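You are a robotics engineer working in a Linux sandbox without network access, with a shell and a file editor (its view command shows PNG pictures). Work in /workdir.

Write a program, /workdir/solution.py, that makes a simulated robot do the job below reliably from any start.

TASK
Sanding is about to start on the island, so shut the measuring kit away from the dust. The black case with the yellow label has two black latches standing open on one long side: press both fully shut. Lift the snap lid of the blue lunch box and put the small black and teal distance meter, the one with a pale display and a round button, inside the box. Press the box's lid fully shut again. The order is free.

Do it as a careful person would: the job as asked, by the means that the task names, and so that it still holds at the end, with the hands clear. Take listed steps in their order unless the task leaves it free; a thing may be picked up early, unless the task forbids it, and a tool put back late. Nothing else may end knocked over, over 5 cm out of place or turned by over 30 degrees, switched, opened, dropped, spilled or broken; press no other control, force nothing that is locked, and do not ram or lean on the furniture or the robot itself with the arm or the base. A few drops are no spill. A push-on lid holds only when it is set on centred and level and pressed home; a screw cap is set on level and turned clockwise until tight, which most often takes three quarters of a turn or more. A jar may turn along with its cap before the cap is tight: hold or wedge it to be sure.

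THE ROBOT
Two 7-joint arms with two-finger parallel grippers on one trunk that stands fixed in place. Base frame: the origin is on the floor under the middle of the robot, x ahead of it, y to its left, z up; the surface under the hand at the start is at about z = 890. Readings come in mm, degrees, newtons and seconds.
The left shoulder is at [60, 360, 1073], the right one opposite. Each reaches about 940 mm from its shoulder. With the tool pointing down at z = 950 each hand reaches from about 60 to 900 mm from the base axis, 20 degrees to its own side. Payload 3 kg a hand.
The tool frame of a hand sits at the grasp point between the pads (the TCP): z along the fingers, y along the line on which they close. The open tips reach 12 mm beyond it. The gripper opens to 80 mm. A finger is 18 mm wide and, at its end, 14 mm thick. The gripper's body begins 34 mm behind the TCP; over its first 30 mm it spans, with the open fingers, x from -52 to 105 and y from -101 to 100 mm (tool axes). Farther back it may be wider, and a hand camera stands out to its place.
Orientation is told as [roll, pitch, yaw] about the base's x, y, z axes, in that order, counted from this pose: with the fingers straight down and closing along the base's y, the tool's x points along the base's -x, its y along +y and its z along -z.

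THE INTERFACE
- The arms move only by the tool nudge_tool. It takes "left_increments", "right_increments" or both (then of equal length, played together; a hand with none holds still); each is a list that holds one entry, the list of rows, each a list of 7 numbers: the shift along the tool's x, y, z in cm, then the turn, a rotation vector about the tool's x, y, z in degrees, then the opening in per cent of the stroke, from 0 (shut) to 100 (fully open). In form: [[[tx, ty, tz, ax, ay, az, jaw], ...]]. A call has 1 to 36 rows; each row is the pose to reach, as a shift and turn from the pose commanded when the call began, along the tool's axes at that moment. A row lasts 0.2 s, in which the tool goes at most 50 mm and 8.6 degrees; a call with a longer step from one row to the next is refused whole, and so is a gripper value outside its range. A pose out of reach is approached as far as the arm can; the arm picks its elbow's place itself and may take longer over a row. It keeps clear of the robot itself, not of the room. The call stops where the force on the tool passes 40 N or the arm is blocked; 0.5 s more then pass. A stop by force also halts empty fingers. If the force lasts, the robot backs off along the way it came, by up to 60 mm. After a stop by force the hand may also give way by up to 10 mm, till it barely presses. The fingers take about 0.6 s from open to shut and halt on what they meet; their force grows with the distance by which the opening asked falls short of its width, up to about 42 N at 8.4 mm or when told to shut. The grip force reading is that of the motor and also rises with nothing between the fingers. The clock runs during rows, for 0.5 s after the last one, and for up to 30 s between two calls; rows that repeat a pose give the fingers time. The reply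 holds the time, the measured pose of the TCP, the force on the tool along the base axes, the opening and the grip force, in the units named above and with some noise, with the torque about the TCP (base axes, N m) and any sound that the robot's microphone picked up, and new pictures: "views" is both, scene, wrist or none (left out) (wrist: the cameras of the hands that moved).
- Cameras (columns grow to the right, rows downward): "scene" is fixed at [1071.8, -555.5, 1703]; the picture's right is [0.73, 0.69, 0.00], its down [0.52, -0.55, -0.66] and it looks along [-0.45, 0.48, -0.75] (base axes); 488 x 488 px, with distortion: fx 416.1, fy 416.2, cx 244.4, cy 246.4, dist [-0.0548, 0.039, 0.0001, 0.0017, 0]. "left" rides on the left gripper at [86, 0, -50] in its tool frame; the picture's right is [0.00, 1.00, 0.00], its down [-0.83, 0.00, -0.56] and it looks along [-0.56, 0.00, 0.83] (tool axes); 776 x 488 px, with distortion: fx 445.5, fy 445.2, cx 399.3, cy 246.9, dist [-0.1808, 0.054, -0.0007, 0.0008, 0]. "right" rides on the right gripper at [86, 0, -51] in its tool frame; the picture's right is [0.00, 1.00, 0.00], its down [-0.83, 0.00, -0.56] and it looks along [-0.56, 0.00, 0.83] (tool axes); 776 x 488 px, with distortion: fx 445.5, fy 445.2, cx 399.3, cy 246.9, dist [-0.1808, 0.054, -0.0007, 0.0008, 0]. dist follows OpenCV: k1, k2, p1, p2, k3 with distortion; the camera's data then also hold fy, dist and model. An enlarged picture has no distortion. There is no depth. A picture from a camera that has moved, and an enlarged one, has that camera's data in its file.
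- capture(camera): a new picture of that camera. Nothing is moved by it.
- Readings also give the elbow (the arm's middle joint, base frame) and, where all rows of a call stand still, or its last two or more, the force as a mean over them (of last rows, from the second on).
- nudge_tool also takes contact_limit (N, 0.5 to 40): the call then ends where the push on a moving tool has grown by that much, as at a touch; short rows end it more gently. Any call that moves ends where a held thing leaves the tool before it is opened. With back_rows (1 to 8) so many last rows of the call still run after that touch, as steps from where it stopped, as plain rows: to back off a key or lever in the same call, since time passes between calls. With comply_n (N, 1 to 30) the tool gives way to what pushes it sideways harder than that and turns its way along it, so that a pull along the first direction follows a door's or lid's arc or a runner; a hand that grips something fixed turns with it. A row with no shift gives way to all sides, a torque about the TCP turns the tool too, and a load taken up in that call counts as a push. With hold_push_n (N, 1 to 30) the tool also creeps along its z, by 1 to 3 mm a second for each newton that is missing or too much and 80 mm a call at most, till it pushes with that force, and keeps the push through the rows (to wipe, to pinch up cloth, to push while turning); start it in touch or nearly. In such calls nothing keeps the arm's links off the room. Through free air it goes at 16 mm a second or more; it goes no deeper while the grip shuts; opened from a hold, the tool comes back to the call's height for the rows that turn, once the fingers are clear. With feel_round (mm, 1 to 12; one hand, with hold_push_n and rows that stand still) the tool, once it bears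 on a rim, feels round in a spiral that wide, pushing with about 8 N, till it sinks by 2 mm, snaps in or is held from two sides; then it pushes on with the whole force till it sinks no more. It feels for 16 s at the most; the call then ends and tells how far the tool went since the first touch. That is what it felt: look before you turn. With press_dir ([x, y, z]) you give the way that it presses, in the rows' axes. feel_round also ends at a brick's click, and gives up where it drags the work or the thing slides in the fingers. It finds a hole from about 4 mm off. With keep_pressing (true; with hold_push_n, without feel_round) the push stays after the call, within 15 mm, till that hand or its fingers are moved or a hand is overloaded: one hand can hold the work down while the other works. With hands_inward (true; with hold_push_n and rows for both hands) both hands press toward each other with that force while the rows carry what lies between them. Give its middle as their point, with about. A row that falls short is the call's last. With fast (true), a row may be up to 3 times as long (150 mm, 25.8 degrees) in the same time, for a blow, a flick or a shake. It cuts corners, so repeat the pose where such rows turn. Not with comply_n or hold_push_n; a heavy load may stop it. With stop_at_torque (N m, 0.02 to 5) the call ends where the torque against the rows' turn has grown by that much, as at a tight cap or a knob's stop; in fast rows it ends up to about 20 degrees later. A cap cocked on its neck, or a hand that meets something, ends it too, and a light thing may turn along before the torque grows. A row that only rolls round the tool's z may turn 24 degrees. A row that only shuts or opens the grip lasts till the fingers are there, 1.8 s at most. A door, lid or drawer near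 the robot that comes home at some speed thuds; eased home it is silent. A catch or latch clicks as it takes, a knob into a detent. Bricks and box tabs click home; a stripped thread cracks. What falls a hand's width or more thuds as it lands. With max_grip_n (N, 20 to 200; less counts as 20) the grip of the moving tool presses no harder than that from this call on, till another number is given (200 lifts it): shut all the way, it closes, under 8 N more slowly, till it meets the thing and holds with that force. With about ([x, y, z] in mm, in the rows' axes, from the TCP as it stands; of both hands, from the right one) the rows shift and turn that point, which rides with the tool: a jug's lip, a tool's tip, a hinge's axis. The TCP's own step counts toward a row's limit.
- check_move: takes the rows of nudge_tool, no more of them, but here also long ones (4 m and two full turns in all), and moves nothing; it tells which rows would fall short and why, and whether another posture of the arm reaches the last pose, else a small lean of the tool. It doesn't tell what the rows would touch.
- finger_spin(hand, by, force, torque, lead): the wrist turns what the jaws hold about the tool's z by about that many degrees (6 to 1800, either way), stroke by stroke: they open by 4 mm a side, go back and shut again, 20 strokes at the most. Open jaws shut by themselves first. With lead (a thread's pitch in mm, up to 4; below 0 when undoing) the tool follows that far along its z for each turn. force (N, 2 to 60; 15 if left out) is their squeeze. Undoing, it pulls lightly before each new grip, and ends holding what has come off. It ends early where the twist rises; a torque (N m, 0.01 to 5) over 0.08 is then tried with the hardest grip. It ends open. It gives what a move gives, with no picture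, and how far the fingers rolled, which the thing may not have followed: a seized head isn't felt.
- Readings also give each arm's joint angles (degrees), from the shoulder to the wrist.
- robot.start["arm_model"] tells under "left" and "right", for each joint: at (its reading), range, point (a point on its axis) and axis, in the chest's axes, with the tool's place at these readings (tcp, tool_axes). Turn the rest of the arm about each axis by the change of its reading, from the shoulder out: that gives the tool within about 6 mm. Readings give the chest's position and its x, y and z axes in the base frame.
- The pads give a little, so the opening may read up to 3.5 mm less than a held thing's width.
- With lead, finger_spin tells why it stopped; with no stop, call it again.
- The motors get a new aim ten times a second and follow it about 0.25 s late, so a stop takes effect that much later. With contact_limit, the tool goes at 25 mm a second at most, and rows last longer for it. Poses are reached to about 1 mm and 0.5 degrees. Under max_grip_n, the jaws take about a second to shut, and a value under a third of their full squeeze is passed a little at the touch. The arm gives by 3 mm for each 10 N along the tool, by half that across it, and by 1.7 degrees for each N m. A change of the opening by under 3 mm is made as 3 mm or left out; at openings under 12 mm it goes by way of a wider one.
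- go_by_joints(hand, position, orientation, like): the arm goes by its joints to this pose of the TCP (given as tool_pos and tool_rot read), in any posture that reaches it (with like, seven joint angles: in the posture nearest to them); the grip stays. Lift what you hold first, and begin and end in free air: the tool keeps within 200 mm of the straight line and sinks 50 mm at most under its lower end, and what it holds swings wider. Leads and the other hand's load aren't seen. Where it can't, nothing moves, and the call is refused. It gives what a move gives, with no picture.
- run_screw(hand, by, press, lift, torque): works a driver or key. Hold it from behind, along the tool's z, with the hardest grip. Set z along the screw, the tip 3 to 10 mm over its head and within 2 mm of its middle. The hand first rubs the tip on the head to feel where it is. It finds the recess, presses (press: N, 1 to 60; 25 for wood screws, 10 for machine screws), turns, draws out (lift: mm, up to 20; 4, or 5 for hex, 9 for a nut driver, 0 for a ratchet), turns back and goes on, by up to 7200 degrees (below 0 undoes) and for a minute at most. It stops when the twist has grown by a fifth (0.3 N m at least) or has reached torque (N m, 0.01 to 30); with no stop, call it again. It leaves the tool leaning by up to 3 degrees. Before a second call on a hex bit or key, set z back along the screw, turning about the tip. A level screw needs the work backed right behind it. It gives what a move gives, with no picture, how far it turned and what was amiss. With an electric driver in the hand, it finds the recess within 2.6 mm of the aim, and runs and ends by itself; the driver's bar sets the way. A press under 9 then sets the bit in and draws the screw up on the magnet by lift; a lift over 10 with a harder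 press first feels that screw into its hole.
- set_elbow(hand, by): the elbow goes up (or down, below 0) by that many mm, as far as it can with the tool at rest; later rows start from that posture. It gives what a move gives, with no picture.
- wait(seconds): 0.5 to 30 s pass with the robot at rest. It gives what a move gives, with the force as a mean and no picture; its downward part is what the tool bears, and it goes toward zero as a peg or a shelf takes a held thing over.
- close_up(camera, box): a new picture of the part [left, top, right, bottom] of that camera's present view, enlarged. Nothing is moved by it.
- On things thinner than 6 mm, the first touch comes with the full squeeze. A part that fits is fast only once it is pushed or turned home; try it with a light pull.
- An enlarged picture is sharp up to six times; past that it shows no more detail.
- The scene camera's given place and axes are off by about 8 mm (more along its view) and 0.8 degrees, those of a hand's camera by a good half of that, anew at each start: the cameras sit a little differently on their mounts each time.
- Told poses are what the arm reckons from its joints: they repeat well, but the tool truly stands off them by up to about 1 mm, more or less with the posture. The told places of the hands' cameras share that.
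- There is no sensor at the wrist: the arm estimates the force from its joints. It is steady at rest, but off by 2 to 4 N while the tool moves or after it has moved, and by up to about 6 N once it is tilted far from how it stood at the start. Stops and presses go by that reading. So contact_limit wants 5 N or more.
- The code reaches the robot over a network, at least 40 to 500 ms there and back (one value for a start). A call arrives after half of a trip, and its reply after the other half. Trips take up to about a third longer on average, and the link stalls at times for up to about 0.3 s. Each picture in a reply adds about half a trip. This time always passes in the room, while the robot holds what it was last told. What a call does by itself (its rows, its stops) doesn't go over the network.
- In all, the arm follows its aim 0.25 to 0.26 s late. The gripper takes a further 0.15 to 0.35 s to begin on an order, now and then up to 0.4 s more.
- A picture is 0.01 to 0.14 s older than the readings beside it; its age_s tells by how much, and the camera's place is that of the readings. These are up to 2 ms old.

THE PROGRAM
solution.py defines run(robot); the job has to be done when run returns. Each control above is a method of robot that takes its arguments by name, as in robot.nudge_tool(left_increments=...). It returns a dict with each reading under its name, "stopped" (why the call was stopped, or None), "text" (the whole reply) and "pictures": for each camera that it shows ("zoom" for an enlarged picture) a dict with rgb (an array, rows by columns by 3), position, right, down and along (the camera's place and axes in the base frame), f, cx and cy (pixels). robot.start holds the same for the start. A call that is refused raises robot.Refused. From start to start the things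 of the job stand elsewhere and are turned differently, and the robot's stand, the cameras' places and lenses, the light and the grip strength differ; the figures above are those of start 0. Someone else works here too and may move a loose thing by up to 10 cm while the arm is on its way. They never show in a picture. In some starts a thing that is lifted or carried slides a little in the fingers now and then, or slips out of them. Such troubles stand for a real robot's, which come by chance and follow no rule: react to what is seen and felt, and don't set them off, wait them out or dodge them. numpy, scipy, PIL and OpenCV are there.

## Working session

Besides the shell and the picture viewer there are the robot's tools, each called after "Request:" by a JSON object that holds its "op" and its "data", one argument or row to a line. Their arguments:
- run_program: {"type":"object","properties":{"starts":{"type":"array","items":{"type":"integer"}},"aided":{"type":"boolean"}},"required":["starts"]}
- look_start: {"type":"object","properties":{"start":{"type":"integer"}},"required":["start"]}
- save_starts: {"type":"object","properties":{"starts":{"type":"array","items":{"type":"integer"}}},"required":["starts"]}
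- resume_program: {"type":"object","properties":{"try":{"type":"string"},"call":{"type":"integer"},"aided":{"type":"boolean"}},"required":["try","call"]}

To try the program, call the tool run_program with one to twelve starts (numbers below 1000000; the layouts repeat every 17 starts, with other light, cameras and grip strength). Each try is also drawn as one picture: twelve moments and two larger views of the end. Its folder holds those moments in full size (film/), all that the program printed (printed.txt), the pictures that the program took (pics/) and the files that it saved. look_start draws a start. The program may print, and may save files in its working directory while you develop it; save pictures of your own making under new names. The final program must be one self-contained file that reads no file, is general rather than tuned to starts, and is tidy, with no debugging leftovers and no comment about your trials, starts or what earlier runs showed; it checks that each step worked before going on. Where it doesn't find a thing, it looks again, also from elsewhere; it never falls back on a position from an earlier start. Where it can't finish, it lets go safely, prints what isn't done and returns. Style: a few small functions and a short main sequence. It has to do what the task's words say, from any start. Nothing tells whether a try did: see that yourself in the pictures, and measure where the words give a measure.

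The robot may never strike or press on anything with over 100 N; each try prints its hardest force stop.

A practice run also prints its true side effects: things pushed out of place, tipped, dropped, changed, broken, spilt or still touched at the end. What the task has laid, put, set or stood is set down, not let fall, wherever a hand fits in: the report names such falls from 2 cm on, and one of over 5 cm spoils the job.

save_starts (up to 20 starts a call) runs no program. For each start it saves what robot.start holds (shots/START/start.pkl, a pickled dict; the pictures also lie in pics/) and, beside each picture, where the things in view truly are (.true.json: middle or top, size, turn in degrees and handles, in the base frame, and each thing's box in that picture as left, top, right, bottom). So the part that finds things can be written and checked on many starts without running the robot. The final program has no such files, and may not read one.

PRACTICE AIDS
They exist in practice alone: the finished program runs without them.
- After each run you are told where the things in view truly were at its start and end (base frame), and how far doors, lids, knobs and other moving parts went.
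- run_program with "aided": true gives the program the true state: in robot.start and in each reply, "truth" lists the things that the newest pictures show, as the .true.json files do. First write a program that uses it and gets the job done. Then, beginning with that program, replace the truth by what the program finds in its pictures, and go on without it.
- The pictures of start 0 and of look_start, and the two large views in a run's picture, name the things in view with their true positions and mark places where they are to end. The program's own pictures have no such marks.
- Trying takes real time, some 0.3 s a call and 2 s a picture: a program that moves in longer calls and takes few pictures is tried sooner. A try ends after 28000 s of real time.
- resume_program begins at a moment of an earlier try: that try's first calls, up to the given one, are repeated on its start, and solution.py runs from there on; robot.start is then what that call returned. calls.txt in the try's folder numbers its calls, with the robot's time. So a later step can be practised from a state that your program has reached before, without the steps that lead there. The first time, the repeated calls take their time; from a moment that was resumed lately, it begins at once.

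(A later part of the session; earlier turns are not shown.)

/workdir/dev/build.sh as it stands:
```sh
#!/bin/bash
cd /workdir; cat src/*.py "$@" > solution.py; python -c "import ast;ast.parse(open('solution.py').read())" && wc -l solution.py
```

```bash
cd /workdir && dev/build.sh && python - <<'EOF'
import ast,re
s=open('solution.py').read(); t=ast.parse(s)
names=[]
for n in ast.walk(t):
    if isinstance(n,(ast.FunctionDef,ast.ClassDef)): names.append(n.name)
for n in t.body:
    if isinstance(n,ast.Assign): names+=[x.id for tg in n.targets for x in ast.walk(tg) if isinstance(x,ast.Name)]
print('unused',[n for n in names if len(re.findall(r'\b'+n+r'\b',s))<2])
print('longest',sorted([(n.end_lineno-n.lineno+1,n.name) for n in ast.walk(t) if isinstance(n,ast.FunctionDef)])[-8:])
print([l for l in s.split('\n') if '#' in l]); print(re.findall(r'open\(|truth|pickle|print\(.*',s))
EOF
sed -n '/^def feel_down/,$p' solution.py
```

```text
923 solution.py
unused ['run']
longest [(16, 'put_meter_in'), (17, '__init__'), (18, 'find'), (18, 'find_pad_corner'), (18, 'press_latch'), (19, 'make_room'), (20, 'slide'), (21, 'shut_lid')]
['# ---------------------------------------------------------------- geometry', '# ---------------------------------------------------------------- seeing', '# The ways in which a meter that has fallen can lie: display showing, height, roll, pitch.', '# ---------------------------------------------------------------- moving', '# ---------------------------------------------------------------- planning', '# ---------------------------------------------------------------- the steps', '# ---------------------------------------------------------------- the job']
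['print(f"Not done: the case\'s {(\'left\', \'right\')[index]} latch is not shut")', 'print(f"Not done ({part.__name__.replace(\'_\', \' \')}): {trouble}")']
def feel_down(arm, pose):
    """Lower the hand by feel till it touches something; how far above the pose that is."""
    if arm.move(raised(pose, 8), contact_limit=TOUCH):
        arm.move(raised(pose, -10), step=2, contact_limit=6)
    return arm.pose[2] - pose[2]


def slide(bench, thing, shift):
    """Slide the shut box or the meter by the fingertips on its top."""
    arm, blocks = bench.right, case_blocks(bench.case.place)
    spot, jaw = BOX_GRASP if thing is bench.box else METER_GRASP
    if thing is bench.meter:
        blocks += box_blocks(bench.box.place, bench.box.state)
    lean = next(slide_leans(thing.place, shift, spot, jaw, blocks), None)
    if lean is None:
        raise Unfinished(f"the hand has no room to slide the {thing.name}")
    if not close_in(arm, thing, lambda place: slide_pose(place, spot, *lean), (45,)):
        return
    arm.set_jaw(jaw)
    if -7 < feel_down(arm, slide_pose(thing.place, spot, *lean)) < 20:
        down = tool_axes(arm.pose).T @ [0, 0, -1]
        goal = shifted(arm.pose, shift * (1 + 4 / np.linalg.norm(shift)))
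        arm.move(goal, step=6, hold_push_n=6, press_dir=down.tolist())
        thing.place = shifted(thing.place, shift)
        bench.box_shift += shift * (thing is bench.box)
    arm.move(raised(arm.pose, 40))
    arm.set_jaw(80)


def make_room(bench):
    """Slide the meter or the box to where the hand can work on both; False if neither has to move."""
    box, meter, case = bench.box, bench.meter, case_blocks(bench.case.place)
    if (box.state == LID_OPEN and filling_senses(box.place, case, MARGINS[-1])
            and grips(meter.place, box_blocks(box.place, LID_OPEN) + case, MARGINS[-1])):
        return False
    plan = plan_slides(box.place, box.state, meter.place, case)
    lid_is_free = gap(filled(meter_blocks(meter.place)), box_blocks(box.place)) > 0
    if box.state == LID_OPEN and lid_is_free and (plan is None or plan[1].any()):
        shut_lid(bench)
    elif plan is not None and plan[0].any():
        slide(bench, meter, plan[0])
    elif plan is None or box.state == LID_OPEN:
        raise Unfinished("the hand has no room to work on the lunch box and the distance meter")
    elif plan[1].any():
        slide(bench, box, plan[1])
    else:
        return False
    return True


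def lift_lid(bench):
    """Take the lip by its two ends and swing the lid over its balance."""
    arm, box = bench.right, bench.box
    sense = roomiest(lifting_senses, box.place, case_blocks(bench.case.place) + meter_blocks(bench.meter.place))
    if not (close_in(arm, box, lambda place: lip_pose(place, sense), (80,))
            and arm.move(lip_pose(box.place, sense), contact_limit=TOUCH) and box.stays(arm.look())):
        return
    arm.move(lip_pose(box.place, sense, out=-3), step=3, contact_limit=TOUCH)
    if arm.set_jaw(LIP_WIDTH - 2) > LIP_WIDTH - 1:
        arm.move(*lifting_way(box.place, sense))
    arm.set_jaw(80)
    arm.move(shifted(arm.pose, -30 * tool_axes(arm.pose)[:, 2]), step=10)


def lower(arm, floor=0):
    """Lower the held meter by feel; how far above a floor of that height it comes to rest."""
    return feel_down(arm, np.r_[arm.pose[:2], TABLE + floor + arm.load[:, 2].max(), arm.pose[3:]])


def let_go(arm):
    arm.set_jaw(66)
    arm.load = None
    arm.move(raised(arm.pose, 45), step=10)
    arm.set_jaw(80)


def carry(bench, goal):
    """Take the meter to the goal, low over the island where there is a way."""
    arm = bench.right
    blocks = box_blocks(bench.box.place, LID_OPEN) + case_blocks(bench.case.place)
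    lifted = within_reach("right", np.r_[arm.pose[:2], goal[2], 0, 0, arm.pose[5]])
    way = low_way(lifted, goal, blocks, arm.load)
    return travel(arm, goal) if way is None else arm.move(lifted, *way, step=20)


def take_meter(bench, sense, offset):
    """Grip the meter by its sides; False if the fingers didn't get it."""
    arm, meter = bench.right, bench.meter
    if not close_in(arm, meter, lambda place: grip_pose(place, sense, offset), (100, 38)):
        return False
    grip = grip_pose(meter.place, sense, offset)
    if not arm.move(raised(grip, 30), grip, contact_limit=TOUCH) or arm.set_jaw(0) < 25:
        arm.set_jaw(80)
        return False
    arm.load = (filled(meter_blocks(meter.place)) - grip[:3]) @ tool_axes(grip)
    return True


def put_meter_in(bench):
    """Lay the meter on the box's floor; if something is in the way, lay it back."""
    arm, box, meter, case = bench.right, bench.box, bench.meter, case_blocks(bench.case.place)
    sense, offset = roomiest(grips, meter.place, box_blocks(box.place, LID_OPEN) + case)
    facing = roomiest(filling_senses, box.place, case)
    if not take_meter(bench, sense, offset):
        return
    grip, hang, aside = arm.pose, arm.load[:, 2].max(), facing * sense * offset / 2
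    inside = (carry(bench, box_pose(box.place, facing, [-25, aside, hang + 58]))
              and arm.move(box_pose(box.place, facing, [-6, aside, hang + 52])) and lower(arm, BOX_FLOOR) < 25)
    if arm.holds() and not inside:
        carry(bench, raised(grip, 58))
        lower(arm)
    meter.stances, meter.views_needed = (FALLEN[:1], 1) if inside and arm.holds() else (FALLEN, 3)
    meter.place = np.r_[arm.pose[:2], TABLE + METER_TOP, 0, 0, arm.pose[5] + 90 - 90 * sense]
    let_go(arm)


def shut_lid(bench):
    """Ease the open lid down and press it home; True if it clicked and lies flat."""
    arm, box, case = bench.right, bench.box, case_blocks(bench.case.place)
    sense = roomiest(filling_senses, box.place, case)
    if box.state == LID_OPEN:
        if not close_in(arm, box, lambda place: shutting_way(place, sense)[0], (0,)):
            return False
        arm.clicked = False
        outside, astride, *way, free = shutting_way(box.place, sense)
        if not (arm.move(outside, astride, contact_limit=TOUCH) and arm.move(*way) and arm.move(free, step=2)):
            return False
        find(arm, box)
    press = box_pose(box.place, sense, [-45, 0, BOX_TOP + 12])
    arm.jaw = 0
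    if box.state != SHUT or not travel(arm, raised(press, 20)):
        return False
    touched = not arm.move(raised(press, -10), step=2, contact_limit=15)
    flat = touched and arm.pose[2] < press[2] + 2.5
    arm.move(raised(press, 40))
    arm.set_jaw(80)
    return flat and arm.clicked


def press_latch(bench, pivot):
    """Swing a latch up and push it on, little by little, till it clicks."""
    arm, box, case = bench.left, bench.box, bench.case
    yaws = latch_yaws(case.place, pivot, [] if box.place is None else box_blocks(box.place, box.state))
    if not yaws:
        raise Unfinished("the hand cannot get at a latch of the case")
    if not close_in(arm, case, lambda place: latch_pose(place, pivot, yaws[0]), (160,)):
        return False
    arm.set_jaw(0)
    arm.clicked = False
    if arm.move(latch_pose(case.place, pivot, yaws[0]), contact_limit=TOUCH):
        arm.move(*(latch_pose(case.place, pivot, yaws[0], angle, 0) for angle in range(100, 19, -10)), step=5)
        for out in range(6, -11, -2):
            if arm.clicked or not arm.move(latch_pose(case.place, pivot, yaws[0], SHUT, out), step=2):
                break
        arm.move(latch_pose(case.place, pivot, yaws[0], SHUT, 40), step=15)
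    arm.set_jaw(80)
    return arm.clicked


# ---------------------------------------------------------------- the job

def stow_meter(bench):
    for _ in range(12):
        find(bench.right, bench.box)
        find(bench.right, bench.meter)
        if np.all(np.abs(to_own(bench.box.place, to_base(bench.meter.place, METER))[:, :2]) < RIM):
            return
        if not make_room(bench):
            (put_meter_in if bench.box.state == LID_OPEN else lift_lid)(bench)
    raise Unfinished("the distance meter is not in the lunch box")


def shut_box(bench):
    for _ in range(4):
        shut = shut_lid(bench)
        find(bench.right, bench.box)
        if shut and bench.box.state == SHUT:
            return
    raise Unfinished("the lunch box's lid is not pressed shut")


def return_box(bench):
    """Undo the sliding of the box, where it went far."""
    for _ in range(3):
        if np.linalg.norm(bench.box_shift) < 25:
            return
        slide(bench, bench.box, -bench.box_shift)
        find(bench.right, bench.box)
    raise Unfinished("the lunch box is not back in its place")


def shut_latches(bench):
    find(bench.left, bench.case)
    for index, pivot in enumerate(LATCH_PIVOTS):
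        clicked = False
        for _ in range(4):
            clicked |= press_latch(bench, pivot)
            view = find(bench.left, bench.case)
            if clicked and latch_share(view, bench.case.place, pivot) < 0.12:
                break
        else:
            print(f"Not done: the case's {('left', 'right')[index]} latch is not shut")


def pack_box(bench):
    find(bench.left, bench.case)
    travel(bench.left, PARK["left"])
    stow_meter(bench)
    shut_box(bench)
    return_box(bench)


def run(robot):
    bench = Bench(robot)
    for part, arm in ((pack_box, bench.right), (shut_latches, bench.left)):
        try:
            part(bench)
        except (Unfinished, robot.Refused) as trouble:
            print(f"Not done ({part.__name__.replace('_', ' ')}): {trouble}")
            if arm.holds():
                lower(arm)
            let_go(arm)
        travel(arm, PARK[arm.side])
```

```bash
cd /workdir && wc -l solution.py && ls runs | tail -5 && python -c "import ast;ast.parse(open('solution.py').read());print('ok')" && grep -n "truth\|open(" solution.py | head
```

```text
923 solution.py
032_start235
032_start240
032_start247
032_start253
032_start258
ok
```

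```bash
cd /workdir && sed -n 1,470p solution.py
```

```text
"""Put the distance meter into the lunch box, shut the box and latch the laser case.

Lengths are in mm and angles in degrees. The tool's pose and a thing's place are both
[x, y, z, roll, pitch, yaw]. A thing's own x points from the lip to the hinge (lunch box), from the
display to the button (meter), or from between the latches to the back (case).
"""
import itertools

import cv2
import numpy as np
from scipy.spatial.transform import Rotation

TABLE = 890.0
DOWN = np.diag([-1.0, 1.0, -1.0])
SHOULDER = {"left": np.array([60.0, 360.0, 1073.0]), "right": np.array([60.0, -360.0, 1073.0])}
MID_YAW = {"left": -45.0, "right": 45.0}
PARK = {"left": np.array([500.0, 400, 1250, 0, 0, 0]), "right": np.array([500.0, -400, 1250, 0, 0, 0])}
WRIST_REACH, WRIST_TWIST = 710.0, 158.0
CRUISE, TOUCH = TABLE + 245, 10

HINGE, RIM = np.array([71.0, 0.0, 44.0]), (76, 112)
BOX_TOP, BOX_FLOOR, LIP_WIDTH, METER_TOP, GRIP_HEIGHT = 75.0, 4.0, 70.0, 16.0, 24.0
SHUT, LID_OPEN, LATCH_OPEN = 0, 105, 70
LATCH_PIVOTS = (np.array([0.0, 81.0, 45.0]), np.array([0.0, -81.0, 45.0]))


class Unfinished(Exception):
    """A part of the job cannot be done."""


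# ---------------------------------------------------------------- geometry

def turn(angles):
    return Rotation.from_euler("xyz", angles, degrees=True).as_matrix()


def tool_axes(pose):
    return turn(np.asarray(pose)[..., 3:]) @ DOWN


def wrap(angle, middle=0.0):
    return (angle - middle + 180) % 360 - 180 + middle


def to_base(place, points):
    return np.asarray(points) @ turn(place[3:]).T + place[:3]


def to_own(place, points):
    return (np.asarray(points) - place[:3]) @ turn(place[3:])


def swung(points, angle, pivot=HINGE):
    """Points given from a pivot, once their part has turned by the angle about its y."""
    return np.asarray(points) @ turn([0, angle, 0]).T + pivot


def pose_at(point, angles, part=(0, 0, 0)):
    """The tool pose with these angles that brings a part of the tool to the point."""
    return np.r_[point - turn(angles) @ DOWN @ part, angles]


def shifted(pose, shift):
    return pose + np.r_[shift, 0, 0, 0]


def raised(pose, height):
    return shifted(pose, [0, 0, height])


def apart(place, other):
    return np.hypot(*(place[:2] - other[:2]))


def in_steps(way, step):
    """The poses after the first along a way, no more than a step and 7.5 degrees apart."""
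    poses = []
    for start, end in zip(way, way[1:]):
        change = end - start
        count = int(np.ceil(max(1, np.linalg.norm(change[:3]) / step, np.abs(change[3:]).sum() / 7.5)))
        poses.extend(np.linspace(start, end, count + 1)[1:])
    return np.array(poses)


def lattice(low, high, spacing):
    ranges = [np.linspace(a, b, int(np.ceil((b - a) / spacing)) + 1) for a, b in zip(low, high)]
    return np.array(list(itertools.product(*ranges)))


def corners(low, high):
    return np.array(list(itertools.product(*zip(low, high))), float)


def rounded(*layers, middle=(0, 0)):
    """Outline points of a stack of rounded rectangles, each (half x, half y, radius, z)."""
    arc = np.radians(np.linspace(0, 90, 5))
    return np.array([[middle[0] + sx * (x - r + r * np.cos(a)), middle[1] + sy * (y - r + r * np.sin(a)), z]
                     for x, y, r, z in layers for sx in (-1, 1) for sy in (-1, 1) for a in arc])


def finger(side, jaw):
    """Outline points of one finger in the tool's axes."""
    return np.array([[x, side * (jaw / 2 + y), z] for x in (-9, 9)
                     for z, thickness in ((12, 14), (-4, 14), (-19, 22), (-34, 27)) for y in (0, thickness)])


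# ---------------------------------------------------------------- seeing

FINE, BLURS = 0.4, (20, 8, 4)
PAD_CORNER = np.array([7.8, 50.8, -7.7])

BASE = [rounded((60, 99, 20, 0), (68.5, 105, 24, 43)), corners((-71, -25, 23), (-60, 25, 43)),
        corners((60, 40, 39), (74, 78, 47)), corners((60, -78, 39), (74, -40, 47))]
LID = [rounded((68.5, 105, 24, 0), (67, 103.5, 24, 25), (58.5, 96, 18, 31), middle=(-71, 0)),
       corners((-146, -35, 3), (-135, 35, 10))]
LATCH_TIP = corners((-2, -17, 18), (3, 17, 46))
METER = rounded((61, 24, 4, -16), (64, 27, 4, -13), (64, 27, 4, 13), (61, 24, 4, 16))
BUMPERS = [corners((56, -27.5, -15), (63, 27.5, 16)), corners((-63, -27.5, -15), (-56, 27.5, 16))]
DISPLAY = corners((-42.5, -15.5, 16), (11, 15.5, 16))
CASE = [rounded((101, 130, 12, 0), (102, 134, 14, 65), (99, 134, 14, 102), (93, 128, 10, 108), middle=(107, 0)),
        corners((-20, -49, 24), (-10, 49, 34))]
LABEL = corners((33.5, 13, 107), (61, 95, 107))

# The ways in which a meter that has fallen can lie: display showing, height, roll, pitch.
FALLEN = ([(True, 16, 0, 0), (True, 60, 0, 0), (False, 27, 90, 0), (False, 18, 180, 0)]
          + [(True, height, side * roll, side * pitch)
             for height, roll, pitch in ((32, 45, 0), (40, 0, 23), (50, 0, 35)) for side in (1, -1)])


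def box_shape(lid):
    return [("blue", 1, BASE + [swung(part, lid) for part in LID])]


def meter_shape(face_up):
    return [("black", 1, [METER]), ("teal", 1, BUMPERS)] + [("black", -1.5, [DISPLAY])] * face_up


def case_shape(_):
    return [("black", 1, CASE), ("yellow", 2, [LABEL])]


def ramp(value, low, high):
    return np.clip((value - low) / (high - low), 0, 1)


def bands(values, seen, blur):
    """A fine blur of the values less a coarse one, taken over the seen pixels alone."""
    fine, coarse = (cv2.GaussianBlur(values, (0, 0), width) / (cv2.GaussianBlur(seen, (0, 0), width) + 1e-6)
                    for width in (FINE * blur, blur))
    return seen * (fine - coarse)


class View:
    """A picture freed of distortion, with maps of the colours that tell the things apart."""

    def __init__(self, picture):
        height, width = picture["rgb"].shape[:2]
        self.f, self.centre = picture["f"], np.array([0.6 * width, 0.6 * height])
        lens = np.array([[self.f, 0, picture["cx"]], [0, picture.get("fy", self.f), picture["cy"]], [0, 0, 1]])
        plain = np.array([[self.f, 0, self.centre[0]], [0, self.f, self.centre[1]], [0, 0, 1]])
        grid = cv2.initUndistortRectifyMap(lens, np.array(picture.get("dist", [0.0] * 5)), None, plain,
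                                           (int(1.2 * width), int(1.2 * height)), cv2.CV_32FC1)
        rgb = cv2.remap(np.float32(picture["rgb"]), *grid, cv2.INTER_LINEAR, borderMode=cv2.BORDER_REPLICATE)
        self.seen = cv2.remap(np.ones((height, width), np.float32), *grid, cv2.INTER_NEAREST)
        self.position = np.array(picture["position"], float)
        self.axes = np.array([picture["right"], picture["down"], picture["along"]], float)
        red, green, blue = cv2.split(cv2.GaussianBlur(rgb, (0, 0), 0.7))
        self.maps = {"dark": -np.log(np.maximum(np.maximum(red, green), blue) + 12),
                     "blue": ramp((blue - np.maximum(red, green)) / (blue + 60), 0.04, 0.18),
                     "teal": ramp((np.minimum(green, blue) - red - np.abs(green - blue)) / (green + 40), 0.03, 0.15),
                     "yellow": ramp((np.minimum(red, 1.25 * green) - blue) / (red + 40), 0.25, 0.45)}
        self.maps["black"] = self.maps["dark"] - 1.2 * self.maps["blue"]

    def project(self, points):
        ahead = (points - self.position) @ self.axes.T
        return self.centre + self.f * ahead[..., :2] / np.maximum(ahead[..., 2:], 10)

    def on_level(self, pixel, height):
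        ray = np.r_[(pixel - self.centre) / self.f, 1] @ self.axes
        return self.position + ray * (TABLE + height - self.position[2]) / min(ray[2], -1e-3)

    def outline(self, parts, scale=1.0, shape=None):
        """The pixels that these convex parts cover, in the picture shrunk by the scale."""
        mask = np.zeros(shape or self.seen.shape, np.uint8)
        for points in parts:
            pixels = (self.project(points) + 0.5) * scale - 0.5
            cv2.fillConvexPoly(mask, cv2.convexHull(np.int32(16 * pixels)), 1, shift=4)
        return mask

    def edges(self, colour, blur):
        """A colour's edges as bands so many pixels wide, shrunk to suit; what is seen of them; the scale."""
        scale = 1 / max(1, int(blur / 3))
        seen, values = (cv2.resize(image, None, fx=scale, fy=scale, interpolation=cv2.INTER_AREA)
                        for image in (self.seen, self.seen * self.maps[colour]))
        return np.clip(bands(values, seen, blur * scale), -0.25, 0.25), seen, scale

    def patches(self, colour, height, least_area):
        """Where the largest patches of a colour (of at least that many mm2) lie within the arms' range."""
        count, _, stats, middles = cv2.connectedComponentsWithStats(np.uint8(self.maps[colour] * self.seen > 0.5))
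        found = []
        for index in 1 + np.argsort(-stats[1:count, cv2.CC_STAT_AREA]):
            point = self.on_level(middles[index], height)
            area = stats[index, cv2.CC_STAT_AREA] * (np.linalg.norm(point - self.position) / self.f) ** 2
            if area > least_area and 400 < point[0] < 1000 and abs(point[1]) < 600:
                found.append(point)
        return found[:5]


def find_pad_corner(view, pose, side):
    """The pixel of the sharp corner of an open finger's black pad, or None."""
    corner = PAD_CORNER * [1, side, 1]
    expected, *ends = view.project(pose[:3] + (corner + [[0, 0, 0], [0, 0, 12], [0, -7 * side, 0]]) @ tool_axes(pose).T)
    x, y = np.int32(expected)
    columns, rows = np.float32(np.meshgrid(np.arange(x - 110, x + 110, 0.5), np.arange(y - 110, y + 70, 0.5)))
    edges = []
    for end, other in (ends, ends[::-1]):
        along = end - expected
        inward = np.array([-along[1], along[0]]) / np.linalg.norm(along)
        inward *= 2 * np.sign(inward @ (other - expected))
        inner, outer = (sum(cv2.remap(view.maps["dark"], columns + float(dx), rows + float(dy), cv2.INTER_LINEAR)
                            for dx, dy in np.linspace(0.1, 1, 12)[:, None] * along + offset) / 12
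                        for offset in (inward, -inward))
        edges.append(np.maximum(inner - outer, 0))
    score = edges[0] * np.sqrt(edges[1])
    best = np.unravel_index(score.argmax(), score.shape)
    return np.array([columns[best], rows[best]]) if score[best] > 0.2 else None


def mount_error(view, pose):
    """How far the camera sits from its told place (tool axes), judged by the open fingers, or None."""
    pixels = [find_pad_corner(view, pose, side) for side in (-1, 1)]
    if any(pixel is None for pixel in pixels) or abs(pixels[0][1] - pixels[1][1]) > 16:
        return None
    depth = 2 * PAD_CORNER[1] * view.f / np.linalg.norm(pixels[1] - pixels[0])
    seen_at = view.position + depth * np.r_[(np.mean(pixels, 0) - view.centre) / view.f, 1] @ view.axes
    error = PAD_CORNER * [1, 0, 1] - (seen_at - pose[:3]) @ tool_axes(pose)
    return error if np.linalg.norm(error) < 32 else None


class Match:
    """How well a shape's outlines lie on the colour edges of some views, blurred by so many mm."""

    def __init__(self, views, shape, near, blur):
        self.step, self.layers = blur, []
        for view in views:
            width = blur * view.f / np.linalg.norm(to_base(near, [0, 0, 40]) - view.position)
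            images = {colour: view.edges(colour, width) for colour, _, _ in shape}
            self.layers += [(view, width, weight, parts, *images[colour]) for colour, weight, parts in shape]

    def masks(self, place):
        axes = turn(place[3:]).T
        for view, width, weight, parts, image, seen, scale in self.layers:
            mask = view.outline([part @ axes + place[:3] for part in parts], scale, image.shape)
            yield mask, weight, image, seen, width * scale

    def score(self, place):
        return sum(weight * cv2.mean(image, mask)[0] * cv2.countNonZero(mask) / width ** 2
                   for mask, weight, image, _, width in self.masks(place))

    def quality(self, place):
        """The share of a perfect match's score that the shape's layers get, on average."""
        return np.mean([np.sign(weight) * (image * mask).sum() / ((mask * bands(seen * mask, seen, width)).sum() + 10)
                        for mask, weight, image, seen, width in self.masks(place)])

    def climb(self, place):
        best, step = self.score(place), self.step
        while step > self.step / 20:
            moves = np.zeros((3, 6))
            moves[:2, :3], moves[2, 5] = turn([0, 0, place[5]]).T[:2], 0.6
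            trials = place + step * np.vstack([moves, -moves])
            scores = [self.score(trial) for trial in trials]
            if max(scores) > best + 1e-6:
                best, place = max(scores), trials[np.argmax(scores)]
            else:
                step /= 2
        return place


class Thing:
    """A thing of the job: how it looks, how it may lie, and its place and state as last seen."""

    def __init__(self, name, shape, stances, colour, marks, least_area, least_quality):
        self.name, self.shape, self.stances = name, shape, stances
        self.colour, self.marks, self.least_area, self.least_quality = colour, marks, least_area, least_quality
        self.place, self.state, self.views_needed = None, None, 1

    def fit(self, views, state, places):
        """From these guesses: the best match's score, its quality, its place and the state."""
        for blur, keep in zip(BLURS, (8, 4, 2)):
            match = Match(views, self.shape(state), places[0], blur)
            places = sorted(map(match.climb, sorted(places, key=match.score)[-keep:]), key=match.score, reverse=True)
        return match.score(places[0]), match.quality(places[0]), places[0], state

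    def guesses(self, view):
        """Groups of (x, y, yaw): the thing's marks set on each patch of its colour, and its last place."""
        groups = [[(*(point - turn([0, 0, yaw]) @ mark)[:2], yaw) for mark in self.marks for yaw in range(0, 360, 15)]
                  for point in view.patches(self.colour, self.marks[0][2], self.least_area)]
        return groups if self.place is None else groups + [[(*self.place[:2], self.place[5] + yaw) for yaw in (0, 180)]]

    def spot(self, views):
        """Search the views for the thing; False if it isn't there."""
        fits = [self.fit(views, state, [np.array([x, y, TABLE + height, roll, pitch, yaw]) for x, y, yaw in group])
                for group in self.guesses(views[-1]) for state, height, roll, pitch in self.stances]
        fits = [fit for fit in fits if fit[1] > self.least_quality]
        if fits:
            _, _, self.place, self.state = max(fits, key=lambda fit: fit[0])
        return bool(fits)

    def confirm(self, view):
        """Refine the place from a closer view; False if the thing is not there, which calls for more views."""
        _, quality, place, _ = self.fit([view], self.state, [self.place])
        if quality < 0.75 * self.least_quality or apart(place, self.place) > 15 or abs(place[5] - self.place[5]) > 10:
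            self.views_needed = 3
            return False
        self.place = place
        return True

    def stays(self, view):
        """Whether a view that shows only an edge or two of the thing agrees with its place."""
        return Match([view], self.shape(self.state), self.place, BLURS[0]).quality(self.place) > 0.3


def latch_share(view, case, pivot):
    """How clearly the dark flap of an open latch stands out against the island."""
    return Match([view], [("black", 1, [swung(LATCH_TIP, -LATCH_OPEN, pivot)])], case, 8).quality(case)

# ---------------------------------------------------------------- moving

class Arm:
    """One arm with its hand camera. Poses are absolute; each call starts from the measured pose."""

    def __init__(self, robot, side):
        self.robot, self.side, self.reply = robot, side, robot.start
        self.jaw, self.load, self.clicked, self.mount_errors = 80.0, None, False, []

    def reading(self, name):
        return self.reply[f"{self.side}_{name}"]

    @property
    def pose(self):
        roll, pitch, yaw = self.reading("tool_rot")
        return np.r_[self.reading("tool_pos"), roll, pitch, wrap(yaw, MID_YAW[self.side])]

    def play(self, poses, **options):
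        start, axes = self.pose, tool_axes(self.pose)
        turns = Rotation.from_matrix(axes.T @ tool_axes(poses)).as_rotvec(degrees=True)
        rows = np.c_[(poses[:, :3] - start[:3]) @ axes / 10, turns, np.full(len(poses), self.jaw / 0.8)]
        self.reply = self.robot.nudge_tool(**{f"{self.side}_increments": [rows.tolist()]}, **options)
        self.clicked |= "click" in self.reply["text"]

    def move(self, *way, step=40, **options):
        """Go along the poses; False if the robot stopped before the end."""
        while len(way):
            poses = in_steps([self.pose, *way], step)
            self.play(poses[:36], **options)
            if self.reply["stopped"]:
                return False
            way = poses[36:]
        return True

    def set_jaw(self, opening):
        """Open or shut the fingers and give the width that they come to."""
        self.jaw = opening
        self.move(self.pose)
        return self.reading("gripper_width")

    def holds(self):
        return self.load is not None and self.reading("gripper_width") > 20

    def view(self):
        """The last picture, corrected for the camera's seat and with the hand masked out."""
        view, pose, width = View(self.reply["pictures"][self.side]), self.pose, self.reading("gripper_width")
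        error = mount_error(view, pose) if width > 79 else None
        if error is not None:
            self.mount_errors.append(error)
        if self.mount_errors:
            view.position += tool_axes(pose) @ np.median(self.mount_errors, axis=0)
        parts = [finger(-1, width), finger(1, width)] + ([] if self.load is None else [self.load])
        hidden = view.outline([pose[:3] + part @ tool_axes(pose).T for part in parts])
        view.seen *= 1 - cv2.dilate(hidden, np.ones((25, 25), np.uint8))
        return view

    def look(self):
        self.move(self.pose, views="wrist")
        return self.view()


# ---------------------------------------------------------------- planning

HAND = np.vstack([lattice((-25, -101, -110), (25, 101, -34), 17), lattice((-53, -17, -95), (105, 17, -51), 17),
                  lattice((-47, -47, -250), (47, 47, -110), 32)])
MARGINS = (8, 0, -5)
BOX_GRASP, METER_GRASP = ((0, BOX_TOP), 80), ((-18, METER_TOP), 0)
NEAREST = {BOX_GRASP: 640, METER_GRASP: 585}


def block(place, low, high, angle=0, pivot=(0, 0, 0)):
    return to_base(place, pivot), turn(place[3:]) @ turn([0, angle, 0]), low, high


def box_blocks(place, lid=SHUT):
    walls = [((-72, -104, 0), (-60, 104, 44)), ((60, -104, 0), (72, 104, 44)),
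             ((-72, -104, 0), (72, -96, 44)), ((-72, 96, 0), (72, 104, 44))]
    base = [((-72, -104, 0), (72, 104, 44))] if lid == SHUT else walls
    return [block(place, *part) for part in base] + [block(place, (-142, -104, 0), (0, 104, 31), lid, HINGE)]


def meter_blocks(place, margin=0):
    return [block(place, (-63 - margin, -27 - margin, -16), (63 + margin, 27 + margin, 24))]


def case_blocks(place):
    return [block(place, (3, -134, 0), (212, 134, 110)), block(place, (-45, -100, 20), (3, 100, 65))]


def filled(blocks):
    return np.vstack([origin + lattice(low, high, 25) @ axes.T for origin, axes, low, high in blocks])


def gap(points, blocks):
    """The least distance of the points from the blocks."""
    own = [((points - origin) @ axes, low, high) for origin, axes, low, high in blocks]
    gaps = [np.linalg.norm(spots - np.clip(spots, low, high), axis=-1).min() for spots, low, high in own]
    return min(gaps, default=np.inf)


def overreach(side, poses):
    """By how much each pose is too far for the wrist (mm), and twisted too far for it (degrees)."""
    along = tool_axes(poses)[..., 2]
    flange = poses[..., :3] - 207 * along - SHOULDER[side]
    height = np.sum(flange * along, -1)
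    sideways = np.linalg.norm(flange - along * height[..., None], axis=-1)
    twist = poses[..., 5] - np.degrees(np.arctan2(flange[..., 1], flange[..., 0])) - MID_YAW[side]
    return np.hypot(height, sideways - 88) - WRIST_REACH, np.abs(twist) - WRIST_TWIST


def within_reach(side, poses):
    """The poses, drawn in toward the shoulder as far as they must be."""
    poses = np.array(poses)
    inward = SHOULDER[side][:2] - poses[..., :2]
    inward /= np.linalg.norm(inward, axis=-1, keepdims=True)
    for _ in range(4):
        poses[..., :2] += inward * np.maximum(overreach(side, poses)[0], 0)[..., None]
    return poses


def ascent(side, pose):
    """The way from a pose up to cruising height."""
    return within_reach(side, in_steps([pose, raised(pose, max(0, CRUISE - pose[2]))], 30))


def hand_points(poses, jaw=80, load=None):
    own = np.vstack([HAND, finger(-1, jaw), finger(1, jaw)] + ([] if load is None else [load]))
    return poses[:, None, :3] + own @ tool_axes(poses).transpose(0, 2, 1)


def feasible(side, poses, blocks, margin=0, **hand):
    """Whether the arm reaches the poses and keeps clear of the blocks, from above and back."""
    poses = np.array(poses)
    too_far, twisted = overreach(side, poses)
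    if too_far.max() > -margin or twisted.max() > 0:
        return False
    whole_way = np.vstack([poses, ascent(side, poses[0]), ascent(side, poses[-1])])
    return gap(hand_points(whole_way, **hand), blocks) > 8 + margin


def azimuth(side, point):
    return np.degrees(np.arctan2(point[1] - SHOULDER[side][1], point[0] - SHOULDER[side][0]))
```

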